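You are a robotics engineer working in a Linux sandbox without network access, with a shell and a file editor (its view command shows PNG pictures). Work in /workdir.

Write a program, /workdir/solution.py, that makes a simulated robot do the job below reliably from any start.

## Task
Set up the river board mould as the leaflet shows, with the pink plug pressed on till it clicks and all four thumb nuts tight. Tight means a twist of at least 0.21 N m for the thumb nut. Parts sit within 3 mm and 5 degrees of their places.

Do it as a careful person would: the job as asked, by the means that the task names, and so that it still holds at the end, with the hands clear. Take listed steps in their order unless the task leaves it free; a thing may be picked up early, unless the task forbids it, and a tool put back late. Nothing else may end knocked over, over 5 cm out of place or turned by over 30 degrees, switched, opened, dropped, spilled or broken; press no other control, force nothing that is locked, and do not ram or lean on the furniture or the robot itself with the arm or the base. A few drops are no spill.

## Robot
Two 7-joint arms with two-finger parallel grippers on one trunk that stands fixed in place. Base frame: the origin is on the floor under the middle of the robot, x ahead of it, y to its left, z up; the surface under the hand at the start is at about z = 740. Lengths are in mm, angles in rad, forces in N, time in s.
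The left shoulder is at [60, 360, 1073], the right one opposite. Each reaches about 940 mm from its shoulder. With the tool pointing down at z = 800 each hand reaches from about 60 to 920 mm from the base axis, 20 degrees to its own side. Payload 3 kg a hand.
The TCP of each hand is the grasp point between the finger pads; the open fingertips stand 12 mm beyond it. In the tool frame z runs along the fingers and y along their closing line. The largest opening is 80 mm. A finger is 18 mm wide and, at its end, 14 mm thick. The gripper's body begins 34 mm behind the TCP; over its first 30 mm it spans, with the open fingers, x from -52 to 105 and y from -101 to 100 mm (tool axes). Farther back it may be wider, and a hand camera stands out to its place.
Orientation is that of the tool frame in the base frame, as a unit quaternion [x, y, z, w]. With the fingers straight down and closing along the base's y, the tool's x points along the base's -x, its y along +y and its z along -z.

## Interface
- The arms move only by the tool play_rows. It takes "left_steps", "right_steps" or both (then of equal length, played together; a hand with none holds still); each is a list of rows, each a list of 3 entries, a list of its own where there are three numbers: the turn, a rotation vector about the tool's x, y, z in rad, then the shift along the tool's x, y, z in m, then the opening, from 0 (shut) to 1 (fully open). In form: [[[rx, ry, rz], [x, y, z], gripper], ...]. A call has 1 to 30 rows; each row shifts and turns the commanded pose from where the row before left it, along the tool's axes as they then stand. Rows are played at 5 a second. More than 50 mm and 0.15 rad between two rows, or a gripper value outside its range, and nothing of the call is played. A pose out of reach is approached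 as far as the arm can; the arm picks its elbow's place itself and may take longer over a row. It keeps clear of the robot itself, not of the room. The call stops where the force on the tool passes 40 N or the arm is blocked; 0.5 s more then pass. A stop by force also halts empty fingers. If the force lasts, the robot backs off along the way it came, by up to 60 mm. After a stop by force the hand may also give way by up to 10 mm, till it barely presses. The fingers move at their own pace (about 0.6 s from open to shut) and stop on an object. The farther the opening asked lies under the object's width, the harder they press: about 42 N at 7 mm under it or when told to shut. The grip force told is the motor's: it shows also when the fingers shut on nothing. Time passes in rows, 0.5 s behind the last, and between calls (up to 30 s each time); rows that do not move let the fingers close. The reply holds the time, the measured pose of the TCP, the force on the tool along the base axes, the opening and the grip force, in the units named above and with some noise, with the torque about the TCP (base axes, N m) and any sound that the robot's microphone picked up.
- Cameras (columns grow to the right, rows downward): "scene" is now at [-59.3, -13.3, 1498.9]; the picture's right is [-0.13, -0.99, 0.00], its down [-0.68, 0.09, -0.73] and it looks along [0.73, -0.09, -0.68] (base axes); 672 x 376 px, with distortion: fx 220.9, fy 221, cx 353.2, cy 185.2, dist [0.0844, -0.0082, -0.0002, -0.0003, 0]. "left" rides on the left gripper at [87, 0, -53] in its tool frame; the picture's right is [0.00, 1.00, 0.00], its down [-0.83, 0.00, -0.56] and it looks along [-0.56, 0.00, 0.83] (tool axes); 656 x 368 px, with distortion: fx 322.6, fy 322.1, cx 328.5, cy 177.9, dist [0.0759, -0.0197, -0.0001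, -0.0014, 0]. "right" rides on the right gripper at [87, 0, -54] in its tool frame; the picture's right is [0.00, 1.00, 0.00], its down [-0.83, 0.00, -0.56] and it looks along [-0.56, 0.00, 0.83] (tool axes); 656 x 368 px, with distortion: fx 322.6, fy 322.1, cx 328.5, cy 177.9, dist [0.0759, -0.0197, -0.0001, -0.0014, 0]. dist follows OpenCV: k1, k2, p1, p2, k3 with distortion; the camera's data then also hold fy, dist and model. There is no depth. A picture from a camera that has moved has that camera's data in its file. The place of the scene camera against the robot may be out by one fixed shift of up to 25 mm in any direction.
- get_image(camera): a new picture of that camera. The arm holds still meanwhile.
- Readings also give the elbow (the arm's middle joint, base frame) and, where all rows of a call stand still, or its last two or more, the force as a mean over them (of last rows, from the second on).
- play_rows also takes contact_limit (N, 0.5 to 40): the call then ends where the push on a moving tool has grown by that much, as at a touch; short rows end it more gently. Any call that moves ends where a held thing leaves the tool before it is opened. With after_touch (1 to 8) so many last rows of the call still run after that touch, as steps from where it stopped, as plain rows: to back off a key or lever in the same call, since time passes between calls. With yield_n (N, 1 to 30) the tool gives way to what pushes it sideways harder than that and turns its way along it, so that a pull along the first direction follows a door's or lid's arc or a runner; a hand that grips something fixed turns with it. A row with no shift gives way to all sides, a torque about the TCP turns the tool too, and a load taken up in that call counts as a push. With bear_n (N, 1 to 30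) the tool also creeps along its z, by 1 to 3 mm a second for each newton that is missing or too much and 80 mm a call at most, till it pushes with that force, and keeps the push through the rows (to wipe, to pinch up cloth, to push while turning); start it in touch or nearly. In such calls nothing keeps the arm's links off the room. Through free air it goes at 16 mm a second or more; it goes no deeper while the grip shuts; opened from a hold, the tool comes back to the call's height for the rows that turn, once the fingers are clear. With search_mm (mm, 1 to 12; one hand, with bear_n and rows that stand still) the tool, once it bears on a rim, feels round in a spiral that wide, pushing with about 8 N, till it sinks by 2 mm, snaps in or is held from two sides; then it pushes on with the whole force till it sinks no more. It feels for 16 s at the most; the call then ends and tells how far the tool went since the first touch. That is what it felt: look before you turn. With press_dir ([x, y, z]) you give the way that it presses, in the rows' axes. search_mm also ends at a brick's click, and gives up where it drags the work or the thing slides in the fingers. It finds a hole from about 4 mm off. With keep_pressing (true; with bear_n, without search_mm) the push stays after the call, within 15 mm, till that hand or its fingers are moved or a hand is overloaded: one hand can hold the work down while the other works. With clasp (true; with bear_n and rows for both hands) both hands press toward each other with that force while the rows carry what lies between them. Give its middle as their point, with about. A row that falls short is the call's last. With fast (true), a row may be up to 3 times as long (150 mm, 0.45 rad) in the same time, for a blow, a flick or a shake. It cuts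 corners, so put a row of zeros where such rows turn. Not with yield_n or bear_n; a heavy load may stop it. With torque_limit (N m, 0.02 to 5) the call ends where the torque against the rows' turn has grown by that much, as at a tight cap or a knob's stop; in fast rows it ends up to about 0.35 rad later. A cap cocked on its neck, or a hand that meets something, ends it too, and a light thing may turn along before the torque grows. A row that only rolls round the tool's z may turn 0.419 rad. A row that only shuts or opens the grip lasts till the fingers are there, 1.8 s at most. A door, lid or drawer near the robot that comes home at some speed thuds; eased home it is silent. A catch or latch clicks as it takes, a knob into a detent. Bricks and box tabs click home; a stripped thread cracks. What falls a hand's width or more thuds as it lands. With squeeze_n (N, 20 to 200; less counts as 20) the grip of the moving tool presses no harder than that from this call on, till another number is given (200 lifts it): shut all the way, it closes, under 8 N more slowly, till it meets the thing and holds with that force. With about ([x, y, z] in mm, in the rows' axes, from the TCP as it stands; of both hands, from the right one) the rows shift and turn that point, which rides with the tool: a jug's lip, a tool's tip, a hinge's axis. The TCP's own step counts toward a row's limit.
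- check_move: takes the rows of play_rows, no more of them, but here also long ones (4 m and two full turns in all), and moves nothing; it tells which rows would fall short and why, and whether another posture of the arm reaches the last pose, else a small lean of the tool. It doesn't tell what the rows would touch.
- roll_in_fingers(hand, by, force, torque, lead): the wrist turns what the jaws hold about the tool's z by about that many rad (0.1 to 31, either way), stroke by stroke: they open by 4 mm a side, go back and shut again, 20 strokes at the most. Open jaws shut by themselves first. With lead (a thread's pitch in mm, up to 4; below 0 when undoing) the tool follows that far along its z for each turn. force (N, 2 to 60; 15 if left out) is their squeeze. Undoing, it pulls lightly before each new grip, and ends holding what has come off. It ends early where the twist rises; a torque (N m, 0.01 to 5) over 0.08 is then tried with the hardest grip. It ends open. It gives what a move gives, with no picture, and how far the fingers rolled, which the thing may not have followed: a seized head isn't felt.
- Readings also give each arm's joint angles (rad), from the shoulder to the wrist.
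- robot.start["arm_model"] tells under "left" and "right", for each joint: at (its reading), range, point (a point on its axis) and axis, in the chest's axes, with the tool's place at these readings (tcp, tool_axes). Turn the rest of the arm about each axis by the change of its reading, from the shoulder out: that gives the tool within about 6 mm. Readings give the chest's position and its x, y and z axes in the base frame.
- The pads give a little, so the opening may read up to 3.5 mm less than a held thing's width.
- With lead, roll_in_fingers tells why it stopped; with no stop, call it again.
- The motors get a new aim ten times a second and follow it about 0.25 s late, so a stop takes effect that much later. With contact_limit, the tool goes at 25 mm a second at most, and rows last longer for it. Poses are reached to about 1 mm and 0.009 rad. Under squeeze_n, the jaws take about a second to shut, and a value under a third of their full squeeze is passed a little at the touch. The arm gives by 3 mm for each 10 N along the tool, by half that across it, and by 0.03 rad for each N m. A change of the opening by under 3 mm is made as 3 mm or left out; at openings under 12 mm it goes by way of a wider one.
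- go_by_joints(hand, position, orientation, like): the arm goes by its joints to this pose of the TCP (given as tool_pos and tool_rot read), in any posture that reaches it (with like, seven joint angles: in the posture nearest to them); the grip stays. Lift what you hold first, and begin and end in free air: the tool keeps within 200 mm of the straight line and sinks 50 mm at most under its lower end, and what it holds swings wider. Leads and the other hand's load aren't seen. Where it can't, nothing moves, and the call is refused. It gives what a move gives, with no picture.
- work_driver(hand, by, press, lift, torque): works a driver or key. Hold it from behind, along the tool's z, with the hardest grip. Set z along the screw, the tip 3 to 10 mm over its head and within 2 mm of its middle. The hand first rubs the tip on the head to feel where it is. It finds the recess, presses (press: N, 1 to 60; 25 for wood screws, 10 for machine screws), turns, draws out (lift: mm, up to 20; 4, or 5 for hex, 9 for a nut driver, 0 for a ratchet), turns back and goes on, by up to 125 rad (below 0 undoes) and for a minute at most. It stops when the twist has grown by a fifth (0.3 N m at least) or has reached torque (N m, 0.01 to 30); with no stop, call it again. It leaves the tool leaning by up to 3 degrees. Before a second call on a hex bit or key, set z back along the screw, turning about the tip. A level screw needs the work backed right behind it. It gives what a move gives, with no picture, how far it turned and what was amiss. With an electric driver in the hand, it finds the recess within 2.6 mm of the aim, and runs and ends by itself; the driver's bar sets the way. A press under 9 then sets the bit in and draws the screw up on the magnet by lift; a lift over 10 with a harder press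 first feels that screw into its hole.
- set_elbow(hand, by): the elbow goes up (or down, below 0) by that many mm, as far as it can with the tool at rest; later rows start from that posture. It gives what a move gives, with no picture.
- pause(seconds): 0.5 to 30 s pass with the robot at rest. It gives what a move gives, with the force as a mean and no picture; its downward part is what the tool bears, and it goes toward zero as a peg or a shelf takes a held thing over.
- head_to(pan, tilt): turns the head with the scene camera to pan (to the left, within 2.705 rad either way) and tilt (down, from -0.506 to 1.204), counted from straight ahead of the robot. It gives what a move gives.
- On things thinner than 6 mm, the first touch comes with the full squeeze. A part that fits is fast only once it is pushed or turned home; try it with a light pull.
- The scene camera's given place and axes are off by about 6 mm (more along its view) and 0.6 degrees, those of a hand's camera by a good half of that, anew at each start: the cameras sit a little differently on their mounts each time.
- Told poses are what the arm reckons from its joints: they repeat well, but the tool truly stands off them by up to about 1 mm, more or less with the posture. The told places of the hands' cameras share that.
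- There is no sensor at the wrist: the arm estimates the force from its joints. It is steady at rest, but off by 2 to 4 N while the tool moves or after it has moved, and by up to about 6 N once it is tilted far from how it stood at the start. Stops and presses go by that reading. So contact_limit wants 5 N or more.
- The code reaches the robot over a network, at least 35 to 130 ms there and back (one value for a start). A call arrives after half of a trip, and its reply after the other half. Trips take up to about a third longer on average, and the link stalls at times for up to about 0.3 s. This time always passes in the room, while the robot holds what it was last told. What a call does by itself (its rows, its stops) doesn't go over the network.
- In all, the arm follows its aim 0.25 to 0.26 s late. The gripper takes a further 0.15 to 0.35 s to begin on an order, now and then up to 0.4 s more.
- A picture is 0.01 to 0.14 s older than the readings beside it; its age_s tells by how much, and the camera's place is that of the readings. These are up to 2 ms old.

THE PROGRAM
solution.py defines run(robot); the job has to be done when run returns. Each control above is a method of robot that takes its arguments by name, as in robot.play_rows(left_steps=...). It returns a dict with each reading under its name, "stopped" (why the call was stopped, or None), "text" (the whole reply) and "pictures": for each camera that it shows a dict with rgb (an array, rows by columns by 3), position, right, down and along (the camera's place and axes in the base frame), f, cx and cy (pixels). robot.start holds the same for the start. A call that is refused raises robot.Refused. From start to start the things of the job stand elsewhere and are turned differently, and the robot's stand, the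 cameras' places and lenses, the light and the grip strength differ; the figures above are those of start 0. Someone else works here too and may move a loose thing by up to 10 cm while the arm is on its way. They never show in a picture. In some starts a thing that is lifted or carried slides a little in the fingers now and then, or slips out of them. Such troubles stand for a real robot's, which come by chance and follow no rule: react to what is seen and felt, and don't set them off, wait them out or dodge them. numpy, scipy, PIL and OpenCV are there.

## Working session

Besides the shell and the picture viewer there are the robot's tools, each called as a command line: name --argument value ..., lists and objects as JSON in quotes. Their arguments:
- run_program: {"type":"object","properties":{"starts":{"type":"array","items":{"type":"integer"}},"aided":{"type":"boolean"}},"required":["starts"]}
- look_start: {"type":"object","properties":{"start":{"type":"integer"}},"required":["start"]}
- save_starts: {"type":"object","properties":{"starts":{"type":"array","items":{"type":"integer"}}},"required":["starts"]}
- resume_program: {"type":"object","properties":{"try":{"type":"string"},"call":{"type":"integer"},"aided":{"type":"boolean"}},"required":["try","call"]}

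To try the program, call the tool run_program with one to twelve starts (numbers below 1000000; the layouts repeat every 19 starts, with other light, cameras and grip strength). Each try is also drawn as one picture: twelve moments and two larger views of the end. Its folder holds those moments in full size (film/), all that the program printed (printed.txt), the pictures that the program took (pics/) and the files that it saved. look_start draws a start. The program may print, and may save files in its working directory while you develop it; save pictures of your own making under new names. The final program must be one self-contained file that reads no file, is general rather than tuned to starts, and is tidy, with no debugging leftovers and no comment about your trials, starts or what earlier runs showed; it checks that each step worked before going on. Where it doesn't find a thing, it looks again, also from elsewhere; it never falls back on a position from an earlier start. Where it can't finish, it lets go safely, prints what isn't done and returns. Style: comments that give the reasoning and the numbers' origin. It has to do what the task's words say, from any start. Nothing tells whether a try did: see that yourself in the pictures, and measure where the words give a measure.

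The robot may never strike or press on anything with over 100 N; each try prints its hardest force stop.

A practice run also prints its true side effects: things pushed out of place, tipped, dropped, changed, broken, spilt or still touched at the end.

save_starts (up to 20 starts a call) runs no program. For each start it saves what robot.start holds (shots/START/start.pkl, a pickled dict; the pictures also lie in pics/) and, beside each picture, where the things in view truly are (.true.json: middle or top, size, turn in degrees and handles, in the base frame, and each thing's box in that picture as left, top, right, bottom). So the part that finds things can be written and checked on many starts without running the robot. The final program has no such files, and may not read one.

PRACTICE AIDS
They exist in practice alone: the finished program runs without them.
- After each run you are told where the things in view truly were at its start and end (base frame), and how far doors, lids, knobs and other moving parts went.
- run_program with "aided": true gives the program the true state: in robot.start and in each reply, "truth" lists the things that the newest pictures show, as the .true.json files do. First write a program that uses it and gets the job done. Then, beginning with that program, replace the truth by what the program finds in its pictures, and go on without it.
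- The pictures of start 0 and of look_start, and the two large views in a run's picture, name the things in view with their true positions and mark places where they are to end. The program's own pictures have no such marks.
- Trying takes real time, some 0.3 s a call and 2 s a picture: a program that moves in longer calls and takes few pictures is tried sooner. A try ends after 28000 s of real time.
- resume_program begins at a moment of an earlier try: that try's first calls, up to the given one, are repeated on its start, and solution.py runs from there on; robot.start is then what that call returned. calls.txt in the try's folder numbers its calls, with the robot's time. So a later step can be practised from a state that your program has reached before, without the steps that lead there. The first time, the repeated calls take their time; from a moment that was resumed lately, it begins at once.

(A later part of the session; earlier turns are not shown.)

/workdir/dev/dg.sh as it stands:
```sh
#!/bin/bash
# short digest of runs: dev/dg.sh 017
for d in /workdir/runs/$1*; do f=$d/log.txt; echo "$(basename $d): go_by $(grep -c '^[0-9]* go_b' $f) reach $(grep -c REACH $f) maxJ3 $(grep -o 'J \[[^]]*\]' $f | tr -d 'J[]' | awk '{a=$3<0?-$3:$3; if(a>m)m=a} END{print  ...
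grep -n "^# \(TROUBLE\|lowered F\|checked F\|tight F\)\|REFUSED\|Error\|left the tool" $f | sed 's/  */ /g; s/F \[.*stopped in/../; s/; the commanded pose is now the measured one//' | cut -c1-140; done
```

run_program --starts '[91,92,93,94,95,96,97,98,99,100,101,102]'

```text
start 91: the program ran to its end; ended at 1634 s after 551 calls; force stops 0; side effects: none; picture: runs/060_start91/film.png
truly, at the start (base frame, mm): mould base middle [741.0, -147.0, 792.0], turned -90.0 degrees; long wall middle [785.0, 39.0, 770.0], turned -180.0 degrees; end wall middle [855.0, 168.0, 770.0], turned -90.0 degrees; walnut slab middle [760.0, 102.0, 762.0], turned 0.0 degrees; press block middle [705.0, 168.0, 760.0], turned -90.0 degrees; clamp bar middle [830.0, 223.0, 765.0], turned -90.0 degrees; long wall middle [786.0, -333.0, 770.0], turned 0.0 degrees; end wall middle [856.0, -462.0, 770.0], turned -90.0 degrees; maple slab middle [761.0, -396.0, 762.0], turned -180.0 degrees; press block middle [706.0, -462.0, 760.0], turned -90.0 degrees; clamp bar middle [831.0, -517.0, 765.0], turned -90.0 degrees; thick washer middle [795.0, 281.0, 761.0], turned -90.0 degrees; thick washer middle [860.0, 281.0, 761.0], turned -90.0 degrees; thick washer middle [796.0, -575.0, 761.0], turned -90.0 degrees; thick washer middle [861.0, -575.0, 761.0], turned -90.0 degrees; thumb nut middle [702.0, 225.0, 760.0], turned 0.0 degrees
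truly, at the end (base frame, mm): mould base middle [737.0, -147.0, 792.0], turned -89.0 degrees; long wall middle [670.0, -148.0, 790.0], turned -90.0 degrees; end wall middle [737.0, -32.0, 790.0], turned -90.0 degrees; walnut slab middle [702.0, -148.0, 782.0], turned -89.0 degrees; press block middle [737.0, -93.0, 800.0], turned -90.0 degrees; clamp bar middle [737.0, -93.0, 813.0], turned -89.0 degrees; long wall middle [804.0, -147.0, 790.0], turned 90.0 degrees; end wall middle [738.0, -263.0, 790.0], turned -90.0 degrees; maple slab middle [771.0, -147.0, 782.0], turned 90.0 degrees; press block middle [738.0, -202.0, 800.0], turned -90.0 degrees; clamp bar middle [737.0, -202.0, 813.0], turned -90.0 degrees; thick washer middle [670.0, -93.0, 819.0], turned -119.0 degrees; thick washer middle [671.0, -203.0, 819.0], turned -135.0 degrees; thick washer middle [804.0, -202.0, 819.0], turned -51.0 degrees; thick washer middle [803.0, -92.0, 819.0], turned -37.0 degrees; thumb nut middle [670.0, -93.0, 829.0], turned -48.0 degrees
Trying again: the part slipped out of the right hand.
Trying again: the part slipped out of the left hand.
The mould is set up.

start 92: the program ran to its end; ended at 1607 s after 533 calls; force stops 0; side effects: none; picture: runs/060_start92/film.png
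truly, at the start (base frame, mm): mould base middle [718.0, -155.0, 792.0], turned -93.0 degrees; long wall middle [773.0, 28.0, 770.0], turned 177.0 degrees; end wall middle [849.0, 154.0, 770.0], turned -93.0 degrees; walnut slab middle [751.0, 92.0, 762.0], turned -3.0 degrees; press block middle [700.0, 161.0, 760.0], turned -93.0 degrees; clamp bar middle [827.0, 210.0, 765.0], turned -93.0 degrees; long wall middle [753.0, -343.0, 770.0], turned -3.0 degrees; end wall middle [816.0, -475.0, 770.0], turned -93.0 degrees; maple slab middle [725.0, -405.0, 762.0], turned 177.0 degrees; press block middle [667.0, -468.0, 760.0], turned -93.0 degrees; clamp bar middle [789.0, -529.0, 765.0], turned -93.0 degrees; thick washer middle [795.0, 270.0, 761.0], turned -93.0 degrees; thick washer middle [860.0, 266.0, 761.0], turned -93.0 degrees; thick washer middle [751.0, -585.0, 761.0], turned -93.0 degrees; thick washer middle [816.0, -589.0, 761.0], turned -93.0 degrees; thumb nut middle [700.0, 219.0, 760.0], turned -3.0 degrees
truly, at the end (base frame, mm): mould base middle [717.0, -155.0, 792.0], turned -93.0 degrees; long wall middle [650.0, -152.0, 790.0], turned -93.0 degrees; end wall middle [723.0, -40.0, 790.0], turned -93.0 degrees; walnut slab middle [682.0, -153.0, 782.0], turned -93.0 degrees; press block middle [720.0, -100.0, 800.0], turned -92.0 degrees; clamp bar middle [719.0, -100.0, 813.0], turned -93.0 degrees; long wall middle [784.0, -159.0, 790.0], turned 87.0 degrees; end wall middle [711.0, -271.0, 790.0], turned -93.0 degrees; maple slab middle [751.0, -157.0, 782.0], turned 87.0 degrees; press block middle [714.0, -210.0, 800.0], turned -93.0 degrees; clamp bar middle [714.0, -210.0, 813.0], turned -93.0 degrees; thick washer middle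 [653.0, -97.0, 819.0], turned -123.0 degrees; thick washer middle [648.0, -207.0, 819.0], turned -138.0 degrees; thick washer middle [781.0, -214.0, 819.0], turned -55.0 degrees; thick washer middle [787.0, -104.0, 819.0], turned -54.0 degrees; thumb nut middle [787.0, -104.0, 829.0], turned 162.0 degrees
Trying again: the part slipped out of the left hand.
The mould is set up.

start 93: the program ran to its end; ended at 1537 s after 510 calls; force stops 0; side effects: none; picture: runs/060_start93/film.png
truly, at the start (base frame, mm): mould base middle [700.0, -145.0, 792.0], turned -89.0 degrees; long wall middle [743.0, 41.0, 770.0], turned -179.0 degrees; end wall middle [811.0, 171.0, 770.0], turned -89.0 degrees; walnut slab middle [717.0, 104.0, 762.0], turned 1.0 degrees; press block middle [661.0, 170.0, 760.0], turned -89.0 degrees; clamp bar middle [786.0, 226.0, 765.0], turned -89.0 degrees; long wall middle [747.0, -330.0, 770.0], turned 1.0 degrees; end wall middle [818.0, -459.0, 770.0], turned -89.0 degrees; maple slab middle [723.0, -394.0, 762.0], turned -179.0 degrees; press block middle [668.0, -460.0, 760.0], turned -89.0 degrees; clamp bar middle [794.0, -514.0, 765.0], turned -89.0 degrees; thick washer middle [750.0, 284.0, 761.0], turned -89.0 degrees; thick washer middle [815.0, 284.0, 761.0], turned -89.0 degrees; thick washer middle [760.0, -572.0, 761.0], turned -89.0 degrees; thick washer middle [825.0, -572.0, 761.0], turned -89.0 degrees; thumb nut middle [658.0, 227.0, 760.0], turned 1.0 degrees
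truly, at the end (base frame, mm): mould base middle [698.0, -145.0, 792.0], turned -89.0 degrees; long wall middle [631.0, -145.0, 790.0], turned -90.0 degrees; end wall middle [697.0, -29.0, 790.0], turned -89.0 degrees; walnut slab middle [663.0, -146.0, 782.0], turned -89.0 degrees; press block middle [697.0, -90.0, 800.0], turned -89.0 degrees; clamp bar middle [697.0, -90.0, 813.0], turned -90.0 degrees; long wall middle [766.0, -144.0, 790.0], turned 90.0 degrees; end wall middle [700.0, -261.0, 790.0], turned -89.0 degrees; maple slab middle [732.0, -145.0, 782.0], turned 91.0 degrees; press block middle [698.0, -199.0, 800.0], turned -89.0 degrees; clamp bar middle [698.0, -199.0, 813.0], turned -90.0 degrees; thick washer middle [631.0, -91.0, 819.0], turned -135.0 degrees; thick washer middle [632.0, -200.0, 819.0], turned -135.0 degrees; thick washer middle [765.0, -90.0, 819.0], turned -59.0 degrees; thick washer middle [765.0, -199.0, 819.0], turned -58.0 degrees; thumb nut middle [631.0, -91.0, 829.0], turned -56.0 degrees
The mould is set up.

start 94: the program ran to its end; ended at 1656 s after 563 calls; force stops 0; side effects: none; picture: runs/060_start94/film.png
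truly, at the start (base frame, mm): mould base middle [698.0, -147.0, 792.0], turned -90.0 degrees; long wall middle [743.0, 39.0, 770.0], turned -180.0 degrees; end wall middle [813.0, 168.0, 770.0], turned -90.0 degrees; walnut slab middle [718.0, 101.0, 762.0], turned 0.0 degrees; press block middle [663.0, 168.0, 760.0], turned -90.0 degrees; clamp bar middle [788.0, 223.0, 765.0], turned -90.0 degrees; long wall middle [744.0, -333.0, 770.0], turned 0.0 degrees; end wall middle [814.0, -462.0, 770.0], turned -90.0 degrees; maple slab middle [719.0, -397.0, 762.0], turned -180.0 degrees; press block middle [664.0, -462.0, 760.0], turned -90.0 degrees; clamp bar middle [789.0, -517.0, 765.0], turned -90.0 degrees; thick washer middle [753.0, 281.0, 761.0], turned -90.0 degrees; thick washer middle [818.0, 281.0, 761.0], turned -90.0 degrees; thick washer middle [754.0, -575.0, 761.0], turned -90.0 degrees; thick washer middle [819.0, -575.0, 761.0], turned -90.0 degrees; thumb nut middle [660.0, 225.0, 760.0], turned 0.0 degrees
truly, at the end (base frame, mm): mould base middle [697.0, -147.0, 792.0], turned -90.0 degrees; long wall middle [630.0, -146.0, 790.0], turned -90.0 degrees; end wall middle [698.0, -31.0, 790.0], turned -90.0 degrees; walnut slab middle [662.0, -147.0, 782.0], turned -91.0 degrees; press block middle [697.0, -91.0, 800.0], turned -91.0 degrees; clamp bar middle [697.0, -92.0, 813.0], turned 89.0 degrees; long wall middle [765.0, -147.0, 790.0], turned 90.0 degrees; end wall middle [697.0, -263.0, 790.0], turned -90.0 degrees; maple slab middle [731.0, -147.0, 782.0], turned 90.0 degrees; press block middle [696.0, -202.0, 800.0], turned -90.0 degrees; clamp bar middle [696.0, -201.0, 813.0], turned -90.0 degrees; thick washer middle [631.0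, -92.0, 819.0], turned -136.0 degrees; thick washer middle [629.0, -201.0, 819.0], turned -136.0 degrees; thick washer middle [764.0, -92.0, 819.0], turned -58.0 degrees; thick washer middle [763.0, -202.0, 819.0], turned -58.0 degrees; thumb nut middle [630.0, -92.0, 829.0], turned -56.0 degrees
Trying again: the walnut slab lies off its place.
Trying again: the part slipped out of the left hand.
The mould is set up.

start 95: the program ran to its end; ended at 1532 s after 503 calls; force stops 0; side effects: none; picture: runs/060_start95/film.png
truly, at the start (base frame, mm): mould base middle [707.0, -113.0, 792.0], turned -88.0 degrees; long wall middle [745.0, 75.0, 770.0], turned -178.0 degrees; end wall middle [810.0, 206.0, 770.0], turned -88.0 degrees; walnut slab middle [718.0, 136.0, 762.0], turned 2.0 degrees; press block middle [660.0, 201.0, 760.0], turned -88.0 degrees; clamp bar middle [783.0, 260.0, 765.0], turned -88.0 degrees; long wall middle [759.0, -297.0, 770.0], turned 2.0 degrees; end wall middle [834.0, -423.0, 770.0], turned -88.0 degrees; maple slab middle [736.0, -361.0, 762.0], turned -178.0 degrees; press block middle [684.0, -429.0, 760.0], turned -88.0 degrees; clamp bar middle [811.0, -479.0, 765.0], turned -88.0 degrees; thick washer middle [746.0, 317.0, 761.0], turned -88.0 degrees; thick washer middle [811.0, 319.0, 761.0], turned -88.0 degrees; thick washer middle [778.0, -538.0, 761.0], turned -88.0 degrees; thick washer middle [843.0, -536.0, 761.0], turned -88.0 degrees; thumb nut middle [655.0, 258.0, 760.0], turned 2.0 degrees
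truly, at the end (base frame, mm): mould base middle [705.0, -112.0, 792.0], turned -88.0 degrees; long wall middle [637.0, -115.0, 790.0], turned -88.0 degrees; end wall middle [701.0, 3.0, 790.0], turned -88.0 degrees; walnut slab middle [669.0, -114.0, 782.0], turned -88.0 degrees; press block middle [703.0, -57.0, 800.0], turned -88.0 degrees; clamp bar middle [703.0, -57.0, 813.0], turned -88.0 degrees; long wall middle [772.0, -110.0, 790.0], turned 92.0 degrees; end wall middle [710.0, -228.0, 790.0], turned -88.0 degrees; maple slab middle [738.0, -111.0, 782.0], turned 92.0 degrees; press block middle [706.0, -167.0, 800.0], turned -88.0 degrees; clamp bar middle [706.0, -166.0, 813.0], turned -88.0 degrees; thick washer middle [636.0, -59.0, 819.0], turned -133.0 degrees; thick washer middle [640.0, -169.0, 819.0], turned -134.0 degrees; thick washer middle [774.0, -165.0, 819.0], turned -48.0 degrees; thick washer middle [770.0, -55.0, 819.0], turned -53.0 degrees; thumb nut middle [640.0, -169.0, 829.0], turned -64.0 degrees
The mould is set up.

start 96: the program ran to its end; ended at 1645 s after 557 calls; force stops 0; side effects: none; picture: runs/060_start96/film.png
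truly, at the start (base frame, mm): mould base middle [710.0, -176.0, 792.0], turned -94.0 degrees; long wall middle [768.0, 6.0, 770.0], turned 176.0 degrees; end wall middle [847.0, 130.0, 770.0], turned -94.0 degrees; walnut slab middle [747.0, 70.0, 762.0], turned -4.0 degrees; press block middle [697.0, 140.0, 760.0], turned -94.0 degrees; clamp bar middle [825.0, 187.0, 765.0], turned -94.0 degrees; long wall middle [743.0, -365.0, 770.0], turned -4.0 degrees; end wall middle [804.0, -498.0, 770.0], turned -94.0 degrees; maple slab middle [713.0, -426.0, 762.0], turned 176.0 degrees; press block middle [654.0, -488.0, 760.0], turned -94.0 degrees; clamp bar middle [775.0, -552.0, 765.0], turned -94.0 degrees; thick washer middle [794.0, 247.0, 761.0], turned -94.0 degrees; thick washer middle [859.0, 243.0, 761.0], turned -94.0 degrees; thick washer middle [736.0, -607.0, 761.0], turned -94.0 degrees; thick washer middle [801.0, -611.0, 761.0], turned -94.0 degrees; thumb nut middle [698.0, 197.0, 760.0], turned -4.0 degrees
truly, at the end (base frame, mm): mould base middle [708.0, -177.0, 792.0], turned -94.0 degrees; long wall middle [641.0, -173.0, 790.0], turned -93.0 degrees; end wall middle [715.0, -61.0, 790.0], turned -93.0 degrees; walnut slab middle [674.0, -174.0, 782.0], turned -94.0 degrees; press block middle [705.0, -231.0, 800.0], turned -93.0 degrees; clamp bar middle [711.0, -122.0, 813.0], turned -93.0 degrees; long wall middle [775.0, -180.0, 790.0], turned 87.0 degrees; end wall middle [700.0, -293.0, 790.0], turned -93.0 degrees; maple slab middle [742.0, -179.0, 782.0], turned 86.0 degrees; press block middle [712.0, -121.0, 800.0], turned -94.0 degrees; clamp bar middle [704.0, -232.0, 813.0], turned -94.0 degrees; thick washer middle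 [645.0, -117.0, 819.0], turned -124.0 degrees; thick washer middle [638.0, -227.0, 819.0], turned -138.0 degrees; thick washer middle [778.0, -126.0, 819.0], turned -60.0 degrees; thick washer middle [771.0, -235.0, 819.0], turned -66.0 degrees; thumb nut middle [645.0, -118.0, 829.0], turned -50.0 degrees
Trying again: the part slipped out of the right hand.
Trying again: the part slipped out of the right hand.
The mould is set up.

start 97: the program ran to its end; ended at 1682 s after 557 calls; force stops 0; side effects: none; picture: runs/060_start97/film.png
truly, at the start (base frame, mm): mould base middle [703.0, -154.0, 792.0], turned -91.0 degrees; long wall middle [750.0, 31.0, 770.0], turned 179.0 degrees; end wall middle [821.0, 160.0, 770.0], turned -91.0 degrees; walnut slab middle [725.0, 94.0, 762.0], turned -1.0 degrees; press block middle [671.0, 161.0, 760.0], turned -91.0 degrees; clamp bar middle [797.0, 215.0, 765.0], turned -91.0 degrees; long wall middle [746.0, -340.0, 770.0], turned -1.0 degrees; end wall middle [815.0, -470.0, 770.0], turned -91.0 degrees; maple slab middle [721.0, -404.0, 762.0], turned 179.0 degrees; press block middle [665.0, -469.0, 760.0], turned -91.0 degrees; clamp bar middle [790.0, -525.0, 765.0], turned -91.0 degrees; thick washer middle [762.0, 273.0, 761.0], turned -91.0 degrees; thick washer middle [827.0, 273.0, 761.0], turned -91.0 degrees; thick washer middle [754.0, -583.0, 761.0], turned -91.0 degrees; thick washer middle [819.0, -583.0, 761.0], turned -91.0 degrees; thumb nut middle [669.0, 218.0, 760.0], turned -1.0 degrees
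truly, at the end (base frame, mm): mould base middle [702.0, -154.0, 792.0], turned -91.0 degrees; long wall middle [635.0, -153.0, 790.0], turned -91.0 degrees; end wall middle [704.0, -38.0, 790.0], turned -90.0 degrees; walnut slab middle [667.0, -153.0, 782.0], turned -91.0 degrees; press block middle [701.0, -209.0, 800.0], turned -90.0 degrees; clamp bar middle [702.0, -98.0, 813.0], turned -90.0 degrees; long wall middle [770.0, -154.0, 790.0], turned 90.0 degrees; end wall middle [702.0, -270.0, 790.0], turned -90.0 degrees; maple slab middle [736.0, -155.0, 782.0], turned 89.0 degrees; press block middle [703.0, -99.0, 800.0], turned -91.0 degrees; clamp bar middle [701.0, -208.0, 813.0], turned -91.0 degrees; thick washer middle [636.0, -98.0, 819.0], turned -136.0 degrees; thick washer middle [635.0, -208.0, 819.0], turned -135.0 degrees; thick washer middle [771.0, -100.0, 819.0], turned -53.0 degrees; thick washer middle [769.0, -209.0, 819.0], turned -54.0 degrees; thumb nut middle [636.0, -98.0, 829.0], turned -64.0 degrees
Trying again: the walnut slab is not where it was.
Trying again: the press block lies off its place.
The mould is set up.

start 98: the program ran to its end; ended at 1595 s after 505 calls; force stops 0; side effects: none; picture: runs/060_start98/film.png
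truly, at the start (base frame, mm): mould base middle [708.0, -159.0, 792.0], turned -93.0 degrees; long wall middle [764.0, 25.0, 770.0], turned 177.0 degrees; end wall middle [841.0, 149.0, 770.0], turned -93.0 degrees; walnut slab middle [743.0, 89.0, 762.0], turned -3.0 degrees; press block middle [691.0, 158.0, 760.0], turned -93.0 degrees; clamp bar middle [819.0, 206.0, 765.0], turned -93.0 degrees; long wall middle [743.0, -347.0, 770.0], turned -3.0 degrees; end wall middle [805.0, -480.0, 770.0], turned -93.0 degrees; maple slab middle [714.0, -409.0, 762.0], turned 177.0 degrees; press block middle [655.0, -471.0, 760.0], turned -93.0 degrees; clamp bar middle [777.0, -533.0, 765.0], turned -93.0 degrees; thick washer middle [788.0, 266.0, 761.0], turned -93.0 degrees; thick washer middle [853.0, 262.0, 761.0], turned -93.0 degrees; thick washer middle [739.0, -589.0, 761.0], turned -93.0 degrees; thick washer middle [803.0, -593.0, 761.0], turned -93.0 degrees; thumb nut middle [692.0, 215.0, 760.0], turned -3.0 degrees
truly, at the end (base frame, mm): mould base middle [707.0, -159.0, 792.0], turned -93.0 degrees; long wall middle [640.0, -156.0, 790.0], turned -93.0 degrees; end wall middle [714.0, -44.0, 790.0], turned -93.0 degrees; walnut slab middle [671.0, -158.0, 782.0], turned -94.0 degrees; press block middle [709.0, -106.0, 800.0], turned -92.0 degrees; clamp bar middle [709.0, -105.0, 813.0], turned -94.0 degrees; long wall middle [774.0, -163.0, 790.0], turned 87.0 degrees; end wall middle [701.0, -275.0, 790.0], turned -93.0 degrees; maple slab middle [740.0, -161.0, 782.0], turned 86.0 degrees; press block middle [704.0, -214.0, 800.0], turned -93.0 degrees; clamp bar middle [703.0, -214.0, 813.0], turned -93.0 degrees; thick washer middle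 [644.0, -101.0, 819.0], turned -124.0 degrees; thick washer middle [637.0, -210.0, 819.0], turned -139.0 degrees; thick washer middle [777.0, -108.0, 819.0], turned -42.0 degrees; thick washer middle [771.0, -218.0, 819.0], turned -53.0 degrees; thumb nut middle [777.0, -108.0, 829.0], turned -173.0 degrees
The mould is set up.

start 99: the program ran to its end; ended at 1727 s after 589 calls; force stops 0; side effects: none; picture: runs/060_start99/film.png
truly, at the start (base frame, mm): mould base middle [730.0, -166.0, 792.0], turned -88.0 degrees; long wall middle [769.0, 21.0, 770.0], turned -178.0 degrees; end wall middle [834.0, 152.0, 770.0], turned -88.0 degrees; walnut slab middle [741.0, 83.0, 762.0], turned 2.0 degrees; press block middle [684.0, 147.0, 760.0], turned -88.0 degrees; clamp bar middle [807.0, 207.0, 765.0], turned -88.0 degrees; long wall middle [782.0, -351.0, 770.0], turned 2.0 degrees; end wall middle [857.0, -477.0, 770.0], turned -88.0 degrees; maple slab middle [759.0, -415.0, 762.0], turned -178.0 degrees; press block middle [707.0, -483.0, 760.0], turned -88.0 degrees; clamp bar middle [834.0, -533.0, 765.0], turned -88.0 degrees; thick washer middle [770.0, 263.0, 761.0], turned -88.0 degrees; thick washer middle [835.0, 266.0, 761.0], turned -88.0 degrees; thick washer middle [801.0, -592.0, 761.0], turned -88.0 degrees; thick washer middle [866.0, -590.0, 761.0], turned -88.0 degrees; thumb nut middle [679.0, 204.0, 760.0], turned 2.0 degrees
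truly, at the end (base frame, mm): mould base middle [728.0, -166.0, 792.0], turned -88.0 degrees; long wall middle [661.0, -168.0, 790.0], turned -89.0 degrees; end wall middle [725.0, -51.0, 790.0], turned -89.0 degrees; walnut slab middle [692.0, -168.0, 782.0], turned -88.0 degrees; press block middle [729.0, -221.0, 800.0], turned -88.0 degrees; clamp bar middle [725.0, -111.0, 813.0], turned -88.0 degrees; long wall middle [795.0, -164.0, 790.0], turned 92.0 degrees; end wall middle [732.0, -282.0, 790.0], turned -88.0 degrees; maple slab middle [762.0, -165.0, 782.0], turned 92.0 degrees; press block middle [726.0, -111.0, 800.0], turned -88.0 degrees; clamp bar middle [729.0, -222.0, 813.0], turned -88.0 degrees; thick washer middle [659.0, -114.0, 819.0], turned -109.0 degrees; thick washer middle [663.0, -224.0, 819.0], turned -97.0 degrees; thick washer middle [796.0, -219.0, 819.0], turned -40.0 degrees; thick washer middle [792.0, -109.0, 819.0], turned -47.0 degrees; thumb nut middle [659.0, -114.0, 829.0], turned -54.0 degrees
Trying again: the long wall is not where it was.
Trying again: the part slipped out of the left hand.
Trying again: the part slipped out of the left hand.
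The mould is set up.

start 100: the program ran to its end; ended at 1626 s after 556 calls; force stops 0; side effects: none; picture: runs/060_start100/film.png
truly, at the start (base frame, mm): mould base middle [714.0, -136.0, 792.0], turned -92.0 degrees; long wall middle [767.0, 48.0, 770.0], turned 178.0 degrees; end wall middle [842.0, 174.0, 770.0], turned -92.0 degrees; walnut slab middle [744.0, 112.0, 762.0], turned -2.0 degrees; press block middle [692.0, 180.0, 760.0], turned -92.0 degrees; clamp bar middle [819.0, 230.0, 765.0], turned -92.0 degrees; long wall middle [752.0, -324.0, 770.0], turned -2.0 degrees; end wall middle [816.0, -455.0, 770.0], turned -92.0 degrees; maple slab middle [724.0, -386.0, 762.0], turned 178.0 degrees; press block middle [666.0, -449.0, 760.0], turned -92.0 degrees; clamp bar middle [789.0, -509.0, 765.0], turned -92.0 degrees; thick washer middle [786.0, 290.0, 761.0], turned -92.0 degrees; thick washer middle [851.0, 287.0, 761.0], turned -92.0 degrees; thick washer middle [752.0, -566.0, 761.0], turned -92.0 degrees; thick washer middle [817.0, -568.0, 761.0], turned -92.0 degrees; thumb nut middle [691.0, 237.0, 760.0], turned -2.0 degrees
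truly, at the end (base frame, mm): mould base middle [711.0, -136.0, 792.0], turned -93.0 degrees; long wall middle [644.0, -133.0, 790.0], turned -93.0 degrees; end wall middle [716.0, -21.0, 790.0], turned -93.0 degrees; walnut slab middle [676.0, -135.0, 782.0], turned -93.0 degrees; press block middle [715.0, -81.0, 800.0], turned -93.0 degrees; clamp bar middle [714.0, -81.0, 813.0], turned -93.0 degrees; long wall middle [779.0, -141.0, 790.0], turned 87.0 degrees; end wall middle [706.0, -252.0, 790.0], turned -93.0 degrees; maple slab middle [745.0, -138.0, 782.0], turned 87.0 degrees; press block middle [708.0, -191.0, 800.0], turned -93.0 degrees; clamp bar middle [708.0, -192.0, 813.0], turned -93.0 degrees; thick washer middle [647.0, -79.0, 819.0], turned -122.0 degrees; thick washer middle [642.0, -188.0, 819.0], turned -138.0 degrees; thick washer middle [775.0, -195.0, 819.0], turned -62.0 degrees; thick washer middle [781.0, -85.0, 819.0], turned -46.0 degrees; thumb nut middle [781.0, -85.0, 829.0], turned -163.0 degrees
Trying again: the press block lies off its place.
The mould is set up.

start 101: the program ran to its end; ended at 1661 s after 540 calls; force stops 0; side effects: none; picture: runs/060_start101/film.png
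truly, at the start (base frame, mm): mould base middle [732.0, -133.0, 792.0], turned -92.0 degrees; long wall middle [782.0, 51.0, 770.0], turned 178.0 degrees; end wall middle [856.0, 178.0, 770.0], turned -92.0 degrees; walnut slab middle [759.0, 115.0, 762.0], turned -2.0 degrees; press block middle [706.0, 183.0, 760.0], turned -92.0 degrees; clamp bar middle [833.0, 234.0, 765.0], turned -92.0 degrees; long wall middle [771.0, -320.0, 770.0], turned -2.0 degrees; end wall middle [837.0, -451.0, 770.0], turned -92.0 degrees; maple slab middle [744.0, -383.0, 762.0], turned 178.0 degrees; press block middle [687.0, -447.0, 760.0], turned -92.0 degrees; clamp bar middle [811.0, -506.0, 765.0], turned -92.0 degrees; thick washer middle [800.0, 293.0, 761.0], turned -92.0 degrees; thick washer middle [865.0, 291.0, 761.0], turned -92.0 degrees; thick washer middle [774.0, -563.0, 761.0], turned -92.0 degrees; thick washer middle [839.0, -565.0, 761.0], turned -92.0 degrees; thumb nut middle [705.0, 240.0, 760.0], turned -2.0 degrees
truly, at the end (base frame, mm): mould base middle [730.0, -133.0, 792.0], turned -91.0 degrees; long wall middle [663.0, -132.0, 790.0], turned -92.0 degrees; end wall middle [733.0, -18.0, 790.0], turned -92.0 degrees; walnut slab middle [695.0, -132.0, 782.0], turned -92.0 degrees; press block middle [731.0, -78.0, 800.0], turned -91.0 degrees; clamp bar middle [731.0, -78.0, 813.0], turned -92.0 degrees; long wall middle [798.0, -135.0, 790.0], turned 88.0 degrees; end wall middle [728.0, -250.0, 790.0], turned -91.0 degrees; maple slab middle [764.0, -135.0, 782.0], turned 88.0 degrees; press block middle [728.0, -188.0, 800.0], turned -92.0 degrees; clamp bar middle [729.0, -187.0, 813.0], turned -91.0 degrees; thick washer middle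 [664.0, -77.0, 819.0], turned -121.0 degrees; thick washer middle [661.0, -186.0, 819.0], turned -136.0 degrees; thick washer middle [796.0, -189.0, 819.0], turned -53.0 degrees; thick washer middle [799.0, -80.0, 819.0], turned -57.0 degrees; thumb nut middle [798.0, -80.0, 829.0], turned -177.0 degrees
Trying again: the part slipped out of the right hand.
Trying again: the walnut slab is not where it was.
The mould is set up.

start 102: the program ran to its end; ended at 1718 s after 599 calls; force stops 0; side effects: none; picture: runs/060_start102/film.png
truly, at the start (base frame, mm): mould base middle [722.0, -154.0, 792.0], turned -90.0 degrees; long wall middle [766.0, 32.0, 770.0], turned -180.0 degrees; end wall middle [836.0, 162.0, 770.0], turned -90.0 degrees; walnut slab middle [741.0, 95.0, 762.0], turned 0.0 degrees; press block middle [686.0, 161.0, 760.0], turned -90.0 degrees; clamp bar middle [810.0, 216.0, 765.0], turned -90.0 degrees; long wall middle [768.0, -340.0, 770.0], turned 0.0 degrees; end wall middle [838.0, -468.0, 770.0], turned -90.0 degrees; maple slab middle [743.0, -403.0, 762.0], turned -180.0 degrees; press block middle [688.0, -469.0, 760.0], turned -90.0 degrees; clamp bar middle [813.0, -524.0, 765.0], turned -90.0 degrees; thick washer middle [775.0, 274.0, 761.0], turned -90.0 degrees; thick washer middle [840.0, 275.0, 761.0], turned -90.0 degrees; thick washer middle [778.0, -582.0, 761.0], turned -90.0 degrees; thick washer middle [843.0, -581.0, 761.0], turned -90.0 degrees; thumb nut middle [682.0, 218.0, 760.0], turned 0.0 degrees
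truly, at the end (base frame, mm): mould base middle [718.0, -153.0, 792.0], turned -90.0 degrees; long wall middle [651.0, -154.0, 790.0], turned -89.0 degrees; end wall middle [718.0, -38.0, 790.0], turned -89.0 degrees; walnut slab middle [683.0, -153.0, 782.0], turned -89.0 degrees; press block middle [718.0, -209.0, 800.0], turned -90.0 degrees; clamp bar middle [717.0, -98.0, 813.0], turned -89.0 degrees; long wall middle [786.0, -152.0, 790.0], turned 91.0 degrees; end wall middle [720.0, -270.0, 790.0], turned -89.0 degrees; maple slab middle [752.0, -154.0, 782.0], turned 90.0 degrees; press block middle [718.0, -98.0, 800.0], turned -89.0 degrees; clamp bar middle [719.0, -208.0, 813.0], turned -89.0 degrees; thick washer middle [651.0, -99.0, 819.0], turned -135.0 degrees; thick washer middle [651.0, -208.0, 819.0], turned -70.0 degrees; thick washer middle [785.0, -208.0, 819.0], turned -50.0 degrees; thick washer middle [785.0, -97.0, 819.0], turned -50.0 degrees; thumb nut middle [651.0, -99.0, 829.0], turned -66.0 degrees
Trying again: the walnut slab lies off its place.
Trying again: the part slipped out of the left hand.
Trying again: the fingers missed the washer.
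The mould is set up.
```

```bash
cd /workdir; dev/dg.sh 060; for d in runs/060*; do echo $d; cat $d/printed.txt | tail -8; done | head -80
```

```text
060_start100: go_by 13 reach 0 maxJ3 0.9 tight 4 0 thuds
375:# checked False press block [-0.68 -2.94 -0.03 -0. -0. 0.04] sup 0.98
376:# TROUBLE fit_part the press block lies off its place
060_start101: go_by 3 reach 0 maxJ3 0.7 tight 4 0 thuds
38:32 play {right: 11} t 97.8 [ 859.6 -206.6 886.4] .. row 11 (right hand): the held thing left the tool 
39:# TROUBLE take the part slipped out of the right hand
98:# TROUBLE take the walnut slab is not where it was
060_start102: go_by 14 reach 0 maxJ3 0.7 tight 4 1 thuds
105:# checked False walnut slab [-1.84 0.16 -0.19 -0. 0. 0.42] sup 0.97
106:# TROUBLE fit_part the walnut slab lies off its place
694:404 play {left: 22} t 730.3 [790.8 160.5 886. ] .. row 7 (left hand): the held thing left the tool heard: thud
695:# TROUBLE fit_part the part slipped out of the left hand
723:# TROUBLE take the fingers missed the washer
060_start91: go_by 5 reach 0 maxJ3 0.6 tight 4 1 thuds
340:204 play {right: 11} t 409.5 [ 729.7 -462. 822.7] .. row 6 (right hand): the held thing left the tool 
341:# TROUBLE take the part slipped out of the right hand
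794:466 play {left: 14} t 1158.5 [699.6 93. 887.2] .. row 7 (left hand): the held thing left the tool heard: thud
795:# TROUBLE fit_part the part slipped out of the left hand
060_start92: go_by 6 reach 0 maxJ3 0.8 tight 4 1 thuds
800:467 play {left: 17} t 1311.5 [705.8 88.8 887.8] .. row 8 (left hand): the held thing left the tool heard: thud
801:# TROUBLE set_down the part slipped out of the left hand
060_start93: go_by 6 reach 0 maxJ3 0.8 tight 4 0 thuds
060_start94: go_by 6 reach 0 maxJ3 0.9 tight 4 1 thuds
107:# checked False walnut slab [ 1.74 -0.33 0.27 -0.01 0. 0.25] sup 1.00
108:# TROUBLE fit_part the walnut slab lies off its place
482:286 play {left: 11} t 550.5 [787.4 224. 885.8] .. row 11 (left hand): the held thing left the tool heard: thud
483:# TROUBLE take the part slipped out of the left hand
060_start95: go_by 6 reach 0 maxJ3 0.8 tight 4 0 thuds
060_start96: go_by 7 reach 0 maxJ3 0.7 tight 4 0 thuds
99:# lowered False rise -0.0 [ 0.42 1.36 3.06 0.11 -0.22 -0.13]
827:481 play {right: 11} t 1334.8 [732.2 1.9 878.1] .. row 9 (right hand): the held thing left the tool 
828:# TROUBLE take the part slipped out of the right hand
857:505 play {right: 11} t 1387.8 [733.7 2.4 886.4] .. row 10 (right hand): the held thing left the tool 
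858:# TROUBLE take the part slipped out of the right hand
060_start97: go_by 5 reach 0 maxJ3 0.7 tight 4 0 thuds
72:# TROUBLE take the walnut slab is not where it was
418:# checked False press block [-1.63 -0.16 0.1 -0. -0. -0.04] sup 0.82
419:# TROUBLE fit_part the press block lies off its place
060_start98: go_by 4 reach 0 maxJ3 0.8 tight 4 0 thuds
060_start99: go_by 6 reach 0 maxJ3 0.8 tight 4 1 thuds
197:# TROUBLE take the long wall is not where it was
283:172 play {left: 15} t 369.6 [756.7 23. 887.9] .. row 8 (left hand): the held thing left the tool heard: thud
284:# TROUBLE fit_part the part slipped out of the left hand
892:533 play {left: 19} t 1459.6 [730.4 16.3 868.8] .. row 13 (left hand): the held thing left the tool 
893:# TROUBLE set_down the part slipped out of the left hand
runs/060_start100
Trying again: the press block lies off its place.
The mould is set up.
runs/060_start101
Trying again: the part slipped out of the right hand.
Trying again: the walnut slab is not where it was.
The mould is set up.
runs/060_start102
Trying again: the walnut slab lies off its place.
Trying again: the part slipped out of the left hand.
Trying again: the fingers missed the washer.
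The mould is set up.
runs/060_start91
Trying again: the part slipped out of the right hand.
Trying again: the part slipped out of the left hand.
The mould is set up.
runs/060_start92
Trying again: the part slipped out of the left hand.
The mould is set up.
runs/060_start93
The mould is set up.
runs/060_start94
Trying again: the walnut slab lies off its place.
Trying again: the part slipped out of the left hand.
The mould is set up.
runs/060_start95
The mould is set up.
runs/060_start96
Trying again: the part slipped out of the right hand.
Trying again: the part slipped out of the right hand.
The mould is set up.
runs/060_start97
Trying again: the walnut slab is not where it was.
Trying again: the press block lies off its place.
The mould is set up.
runs/060_start98
The mould is set up.
runs/060_start99
Trying again: the long wall is not where it was.
Trying again: the part slipped out of the left hand.
Trying again: the part slipped out of the left hand.
The mould is set up.
```

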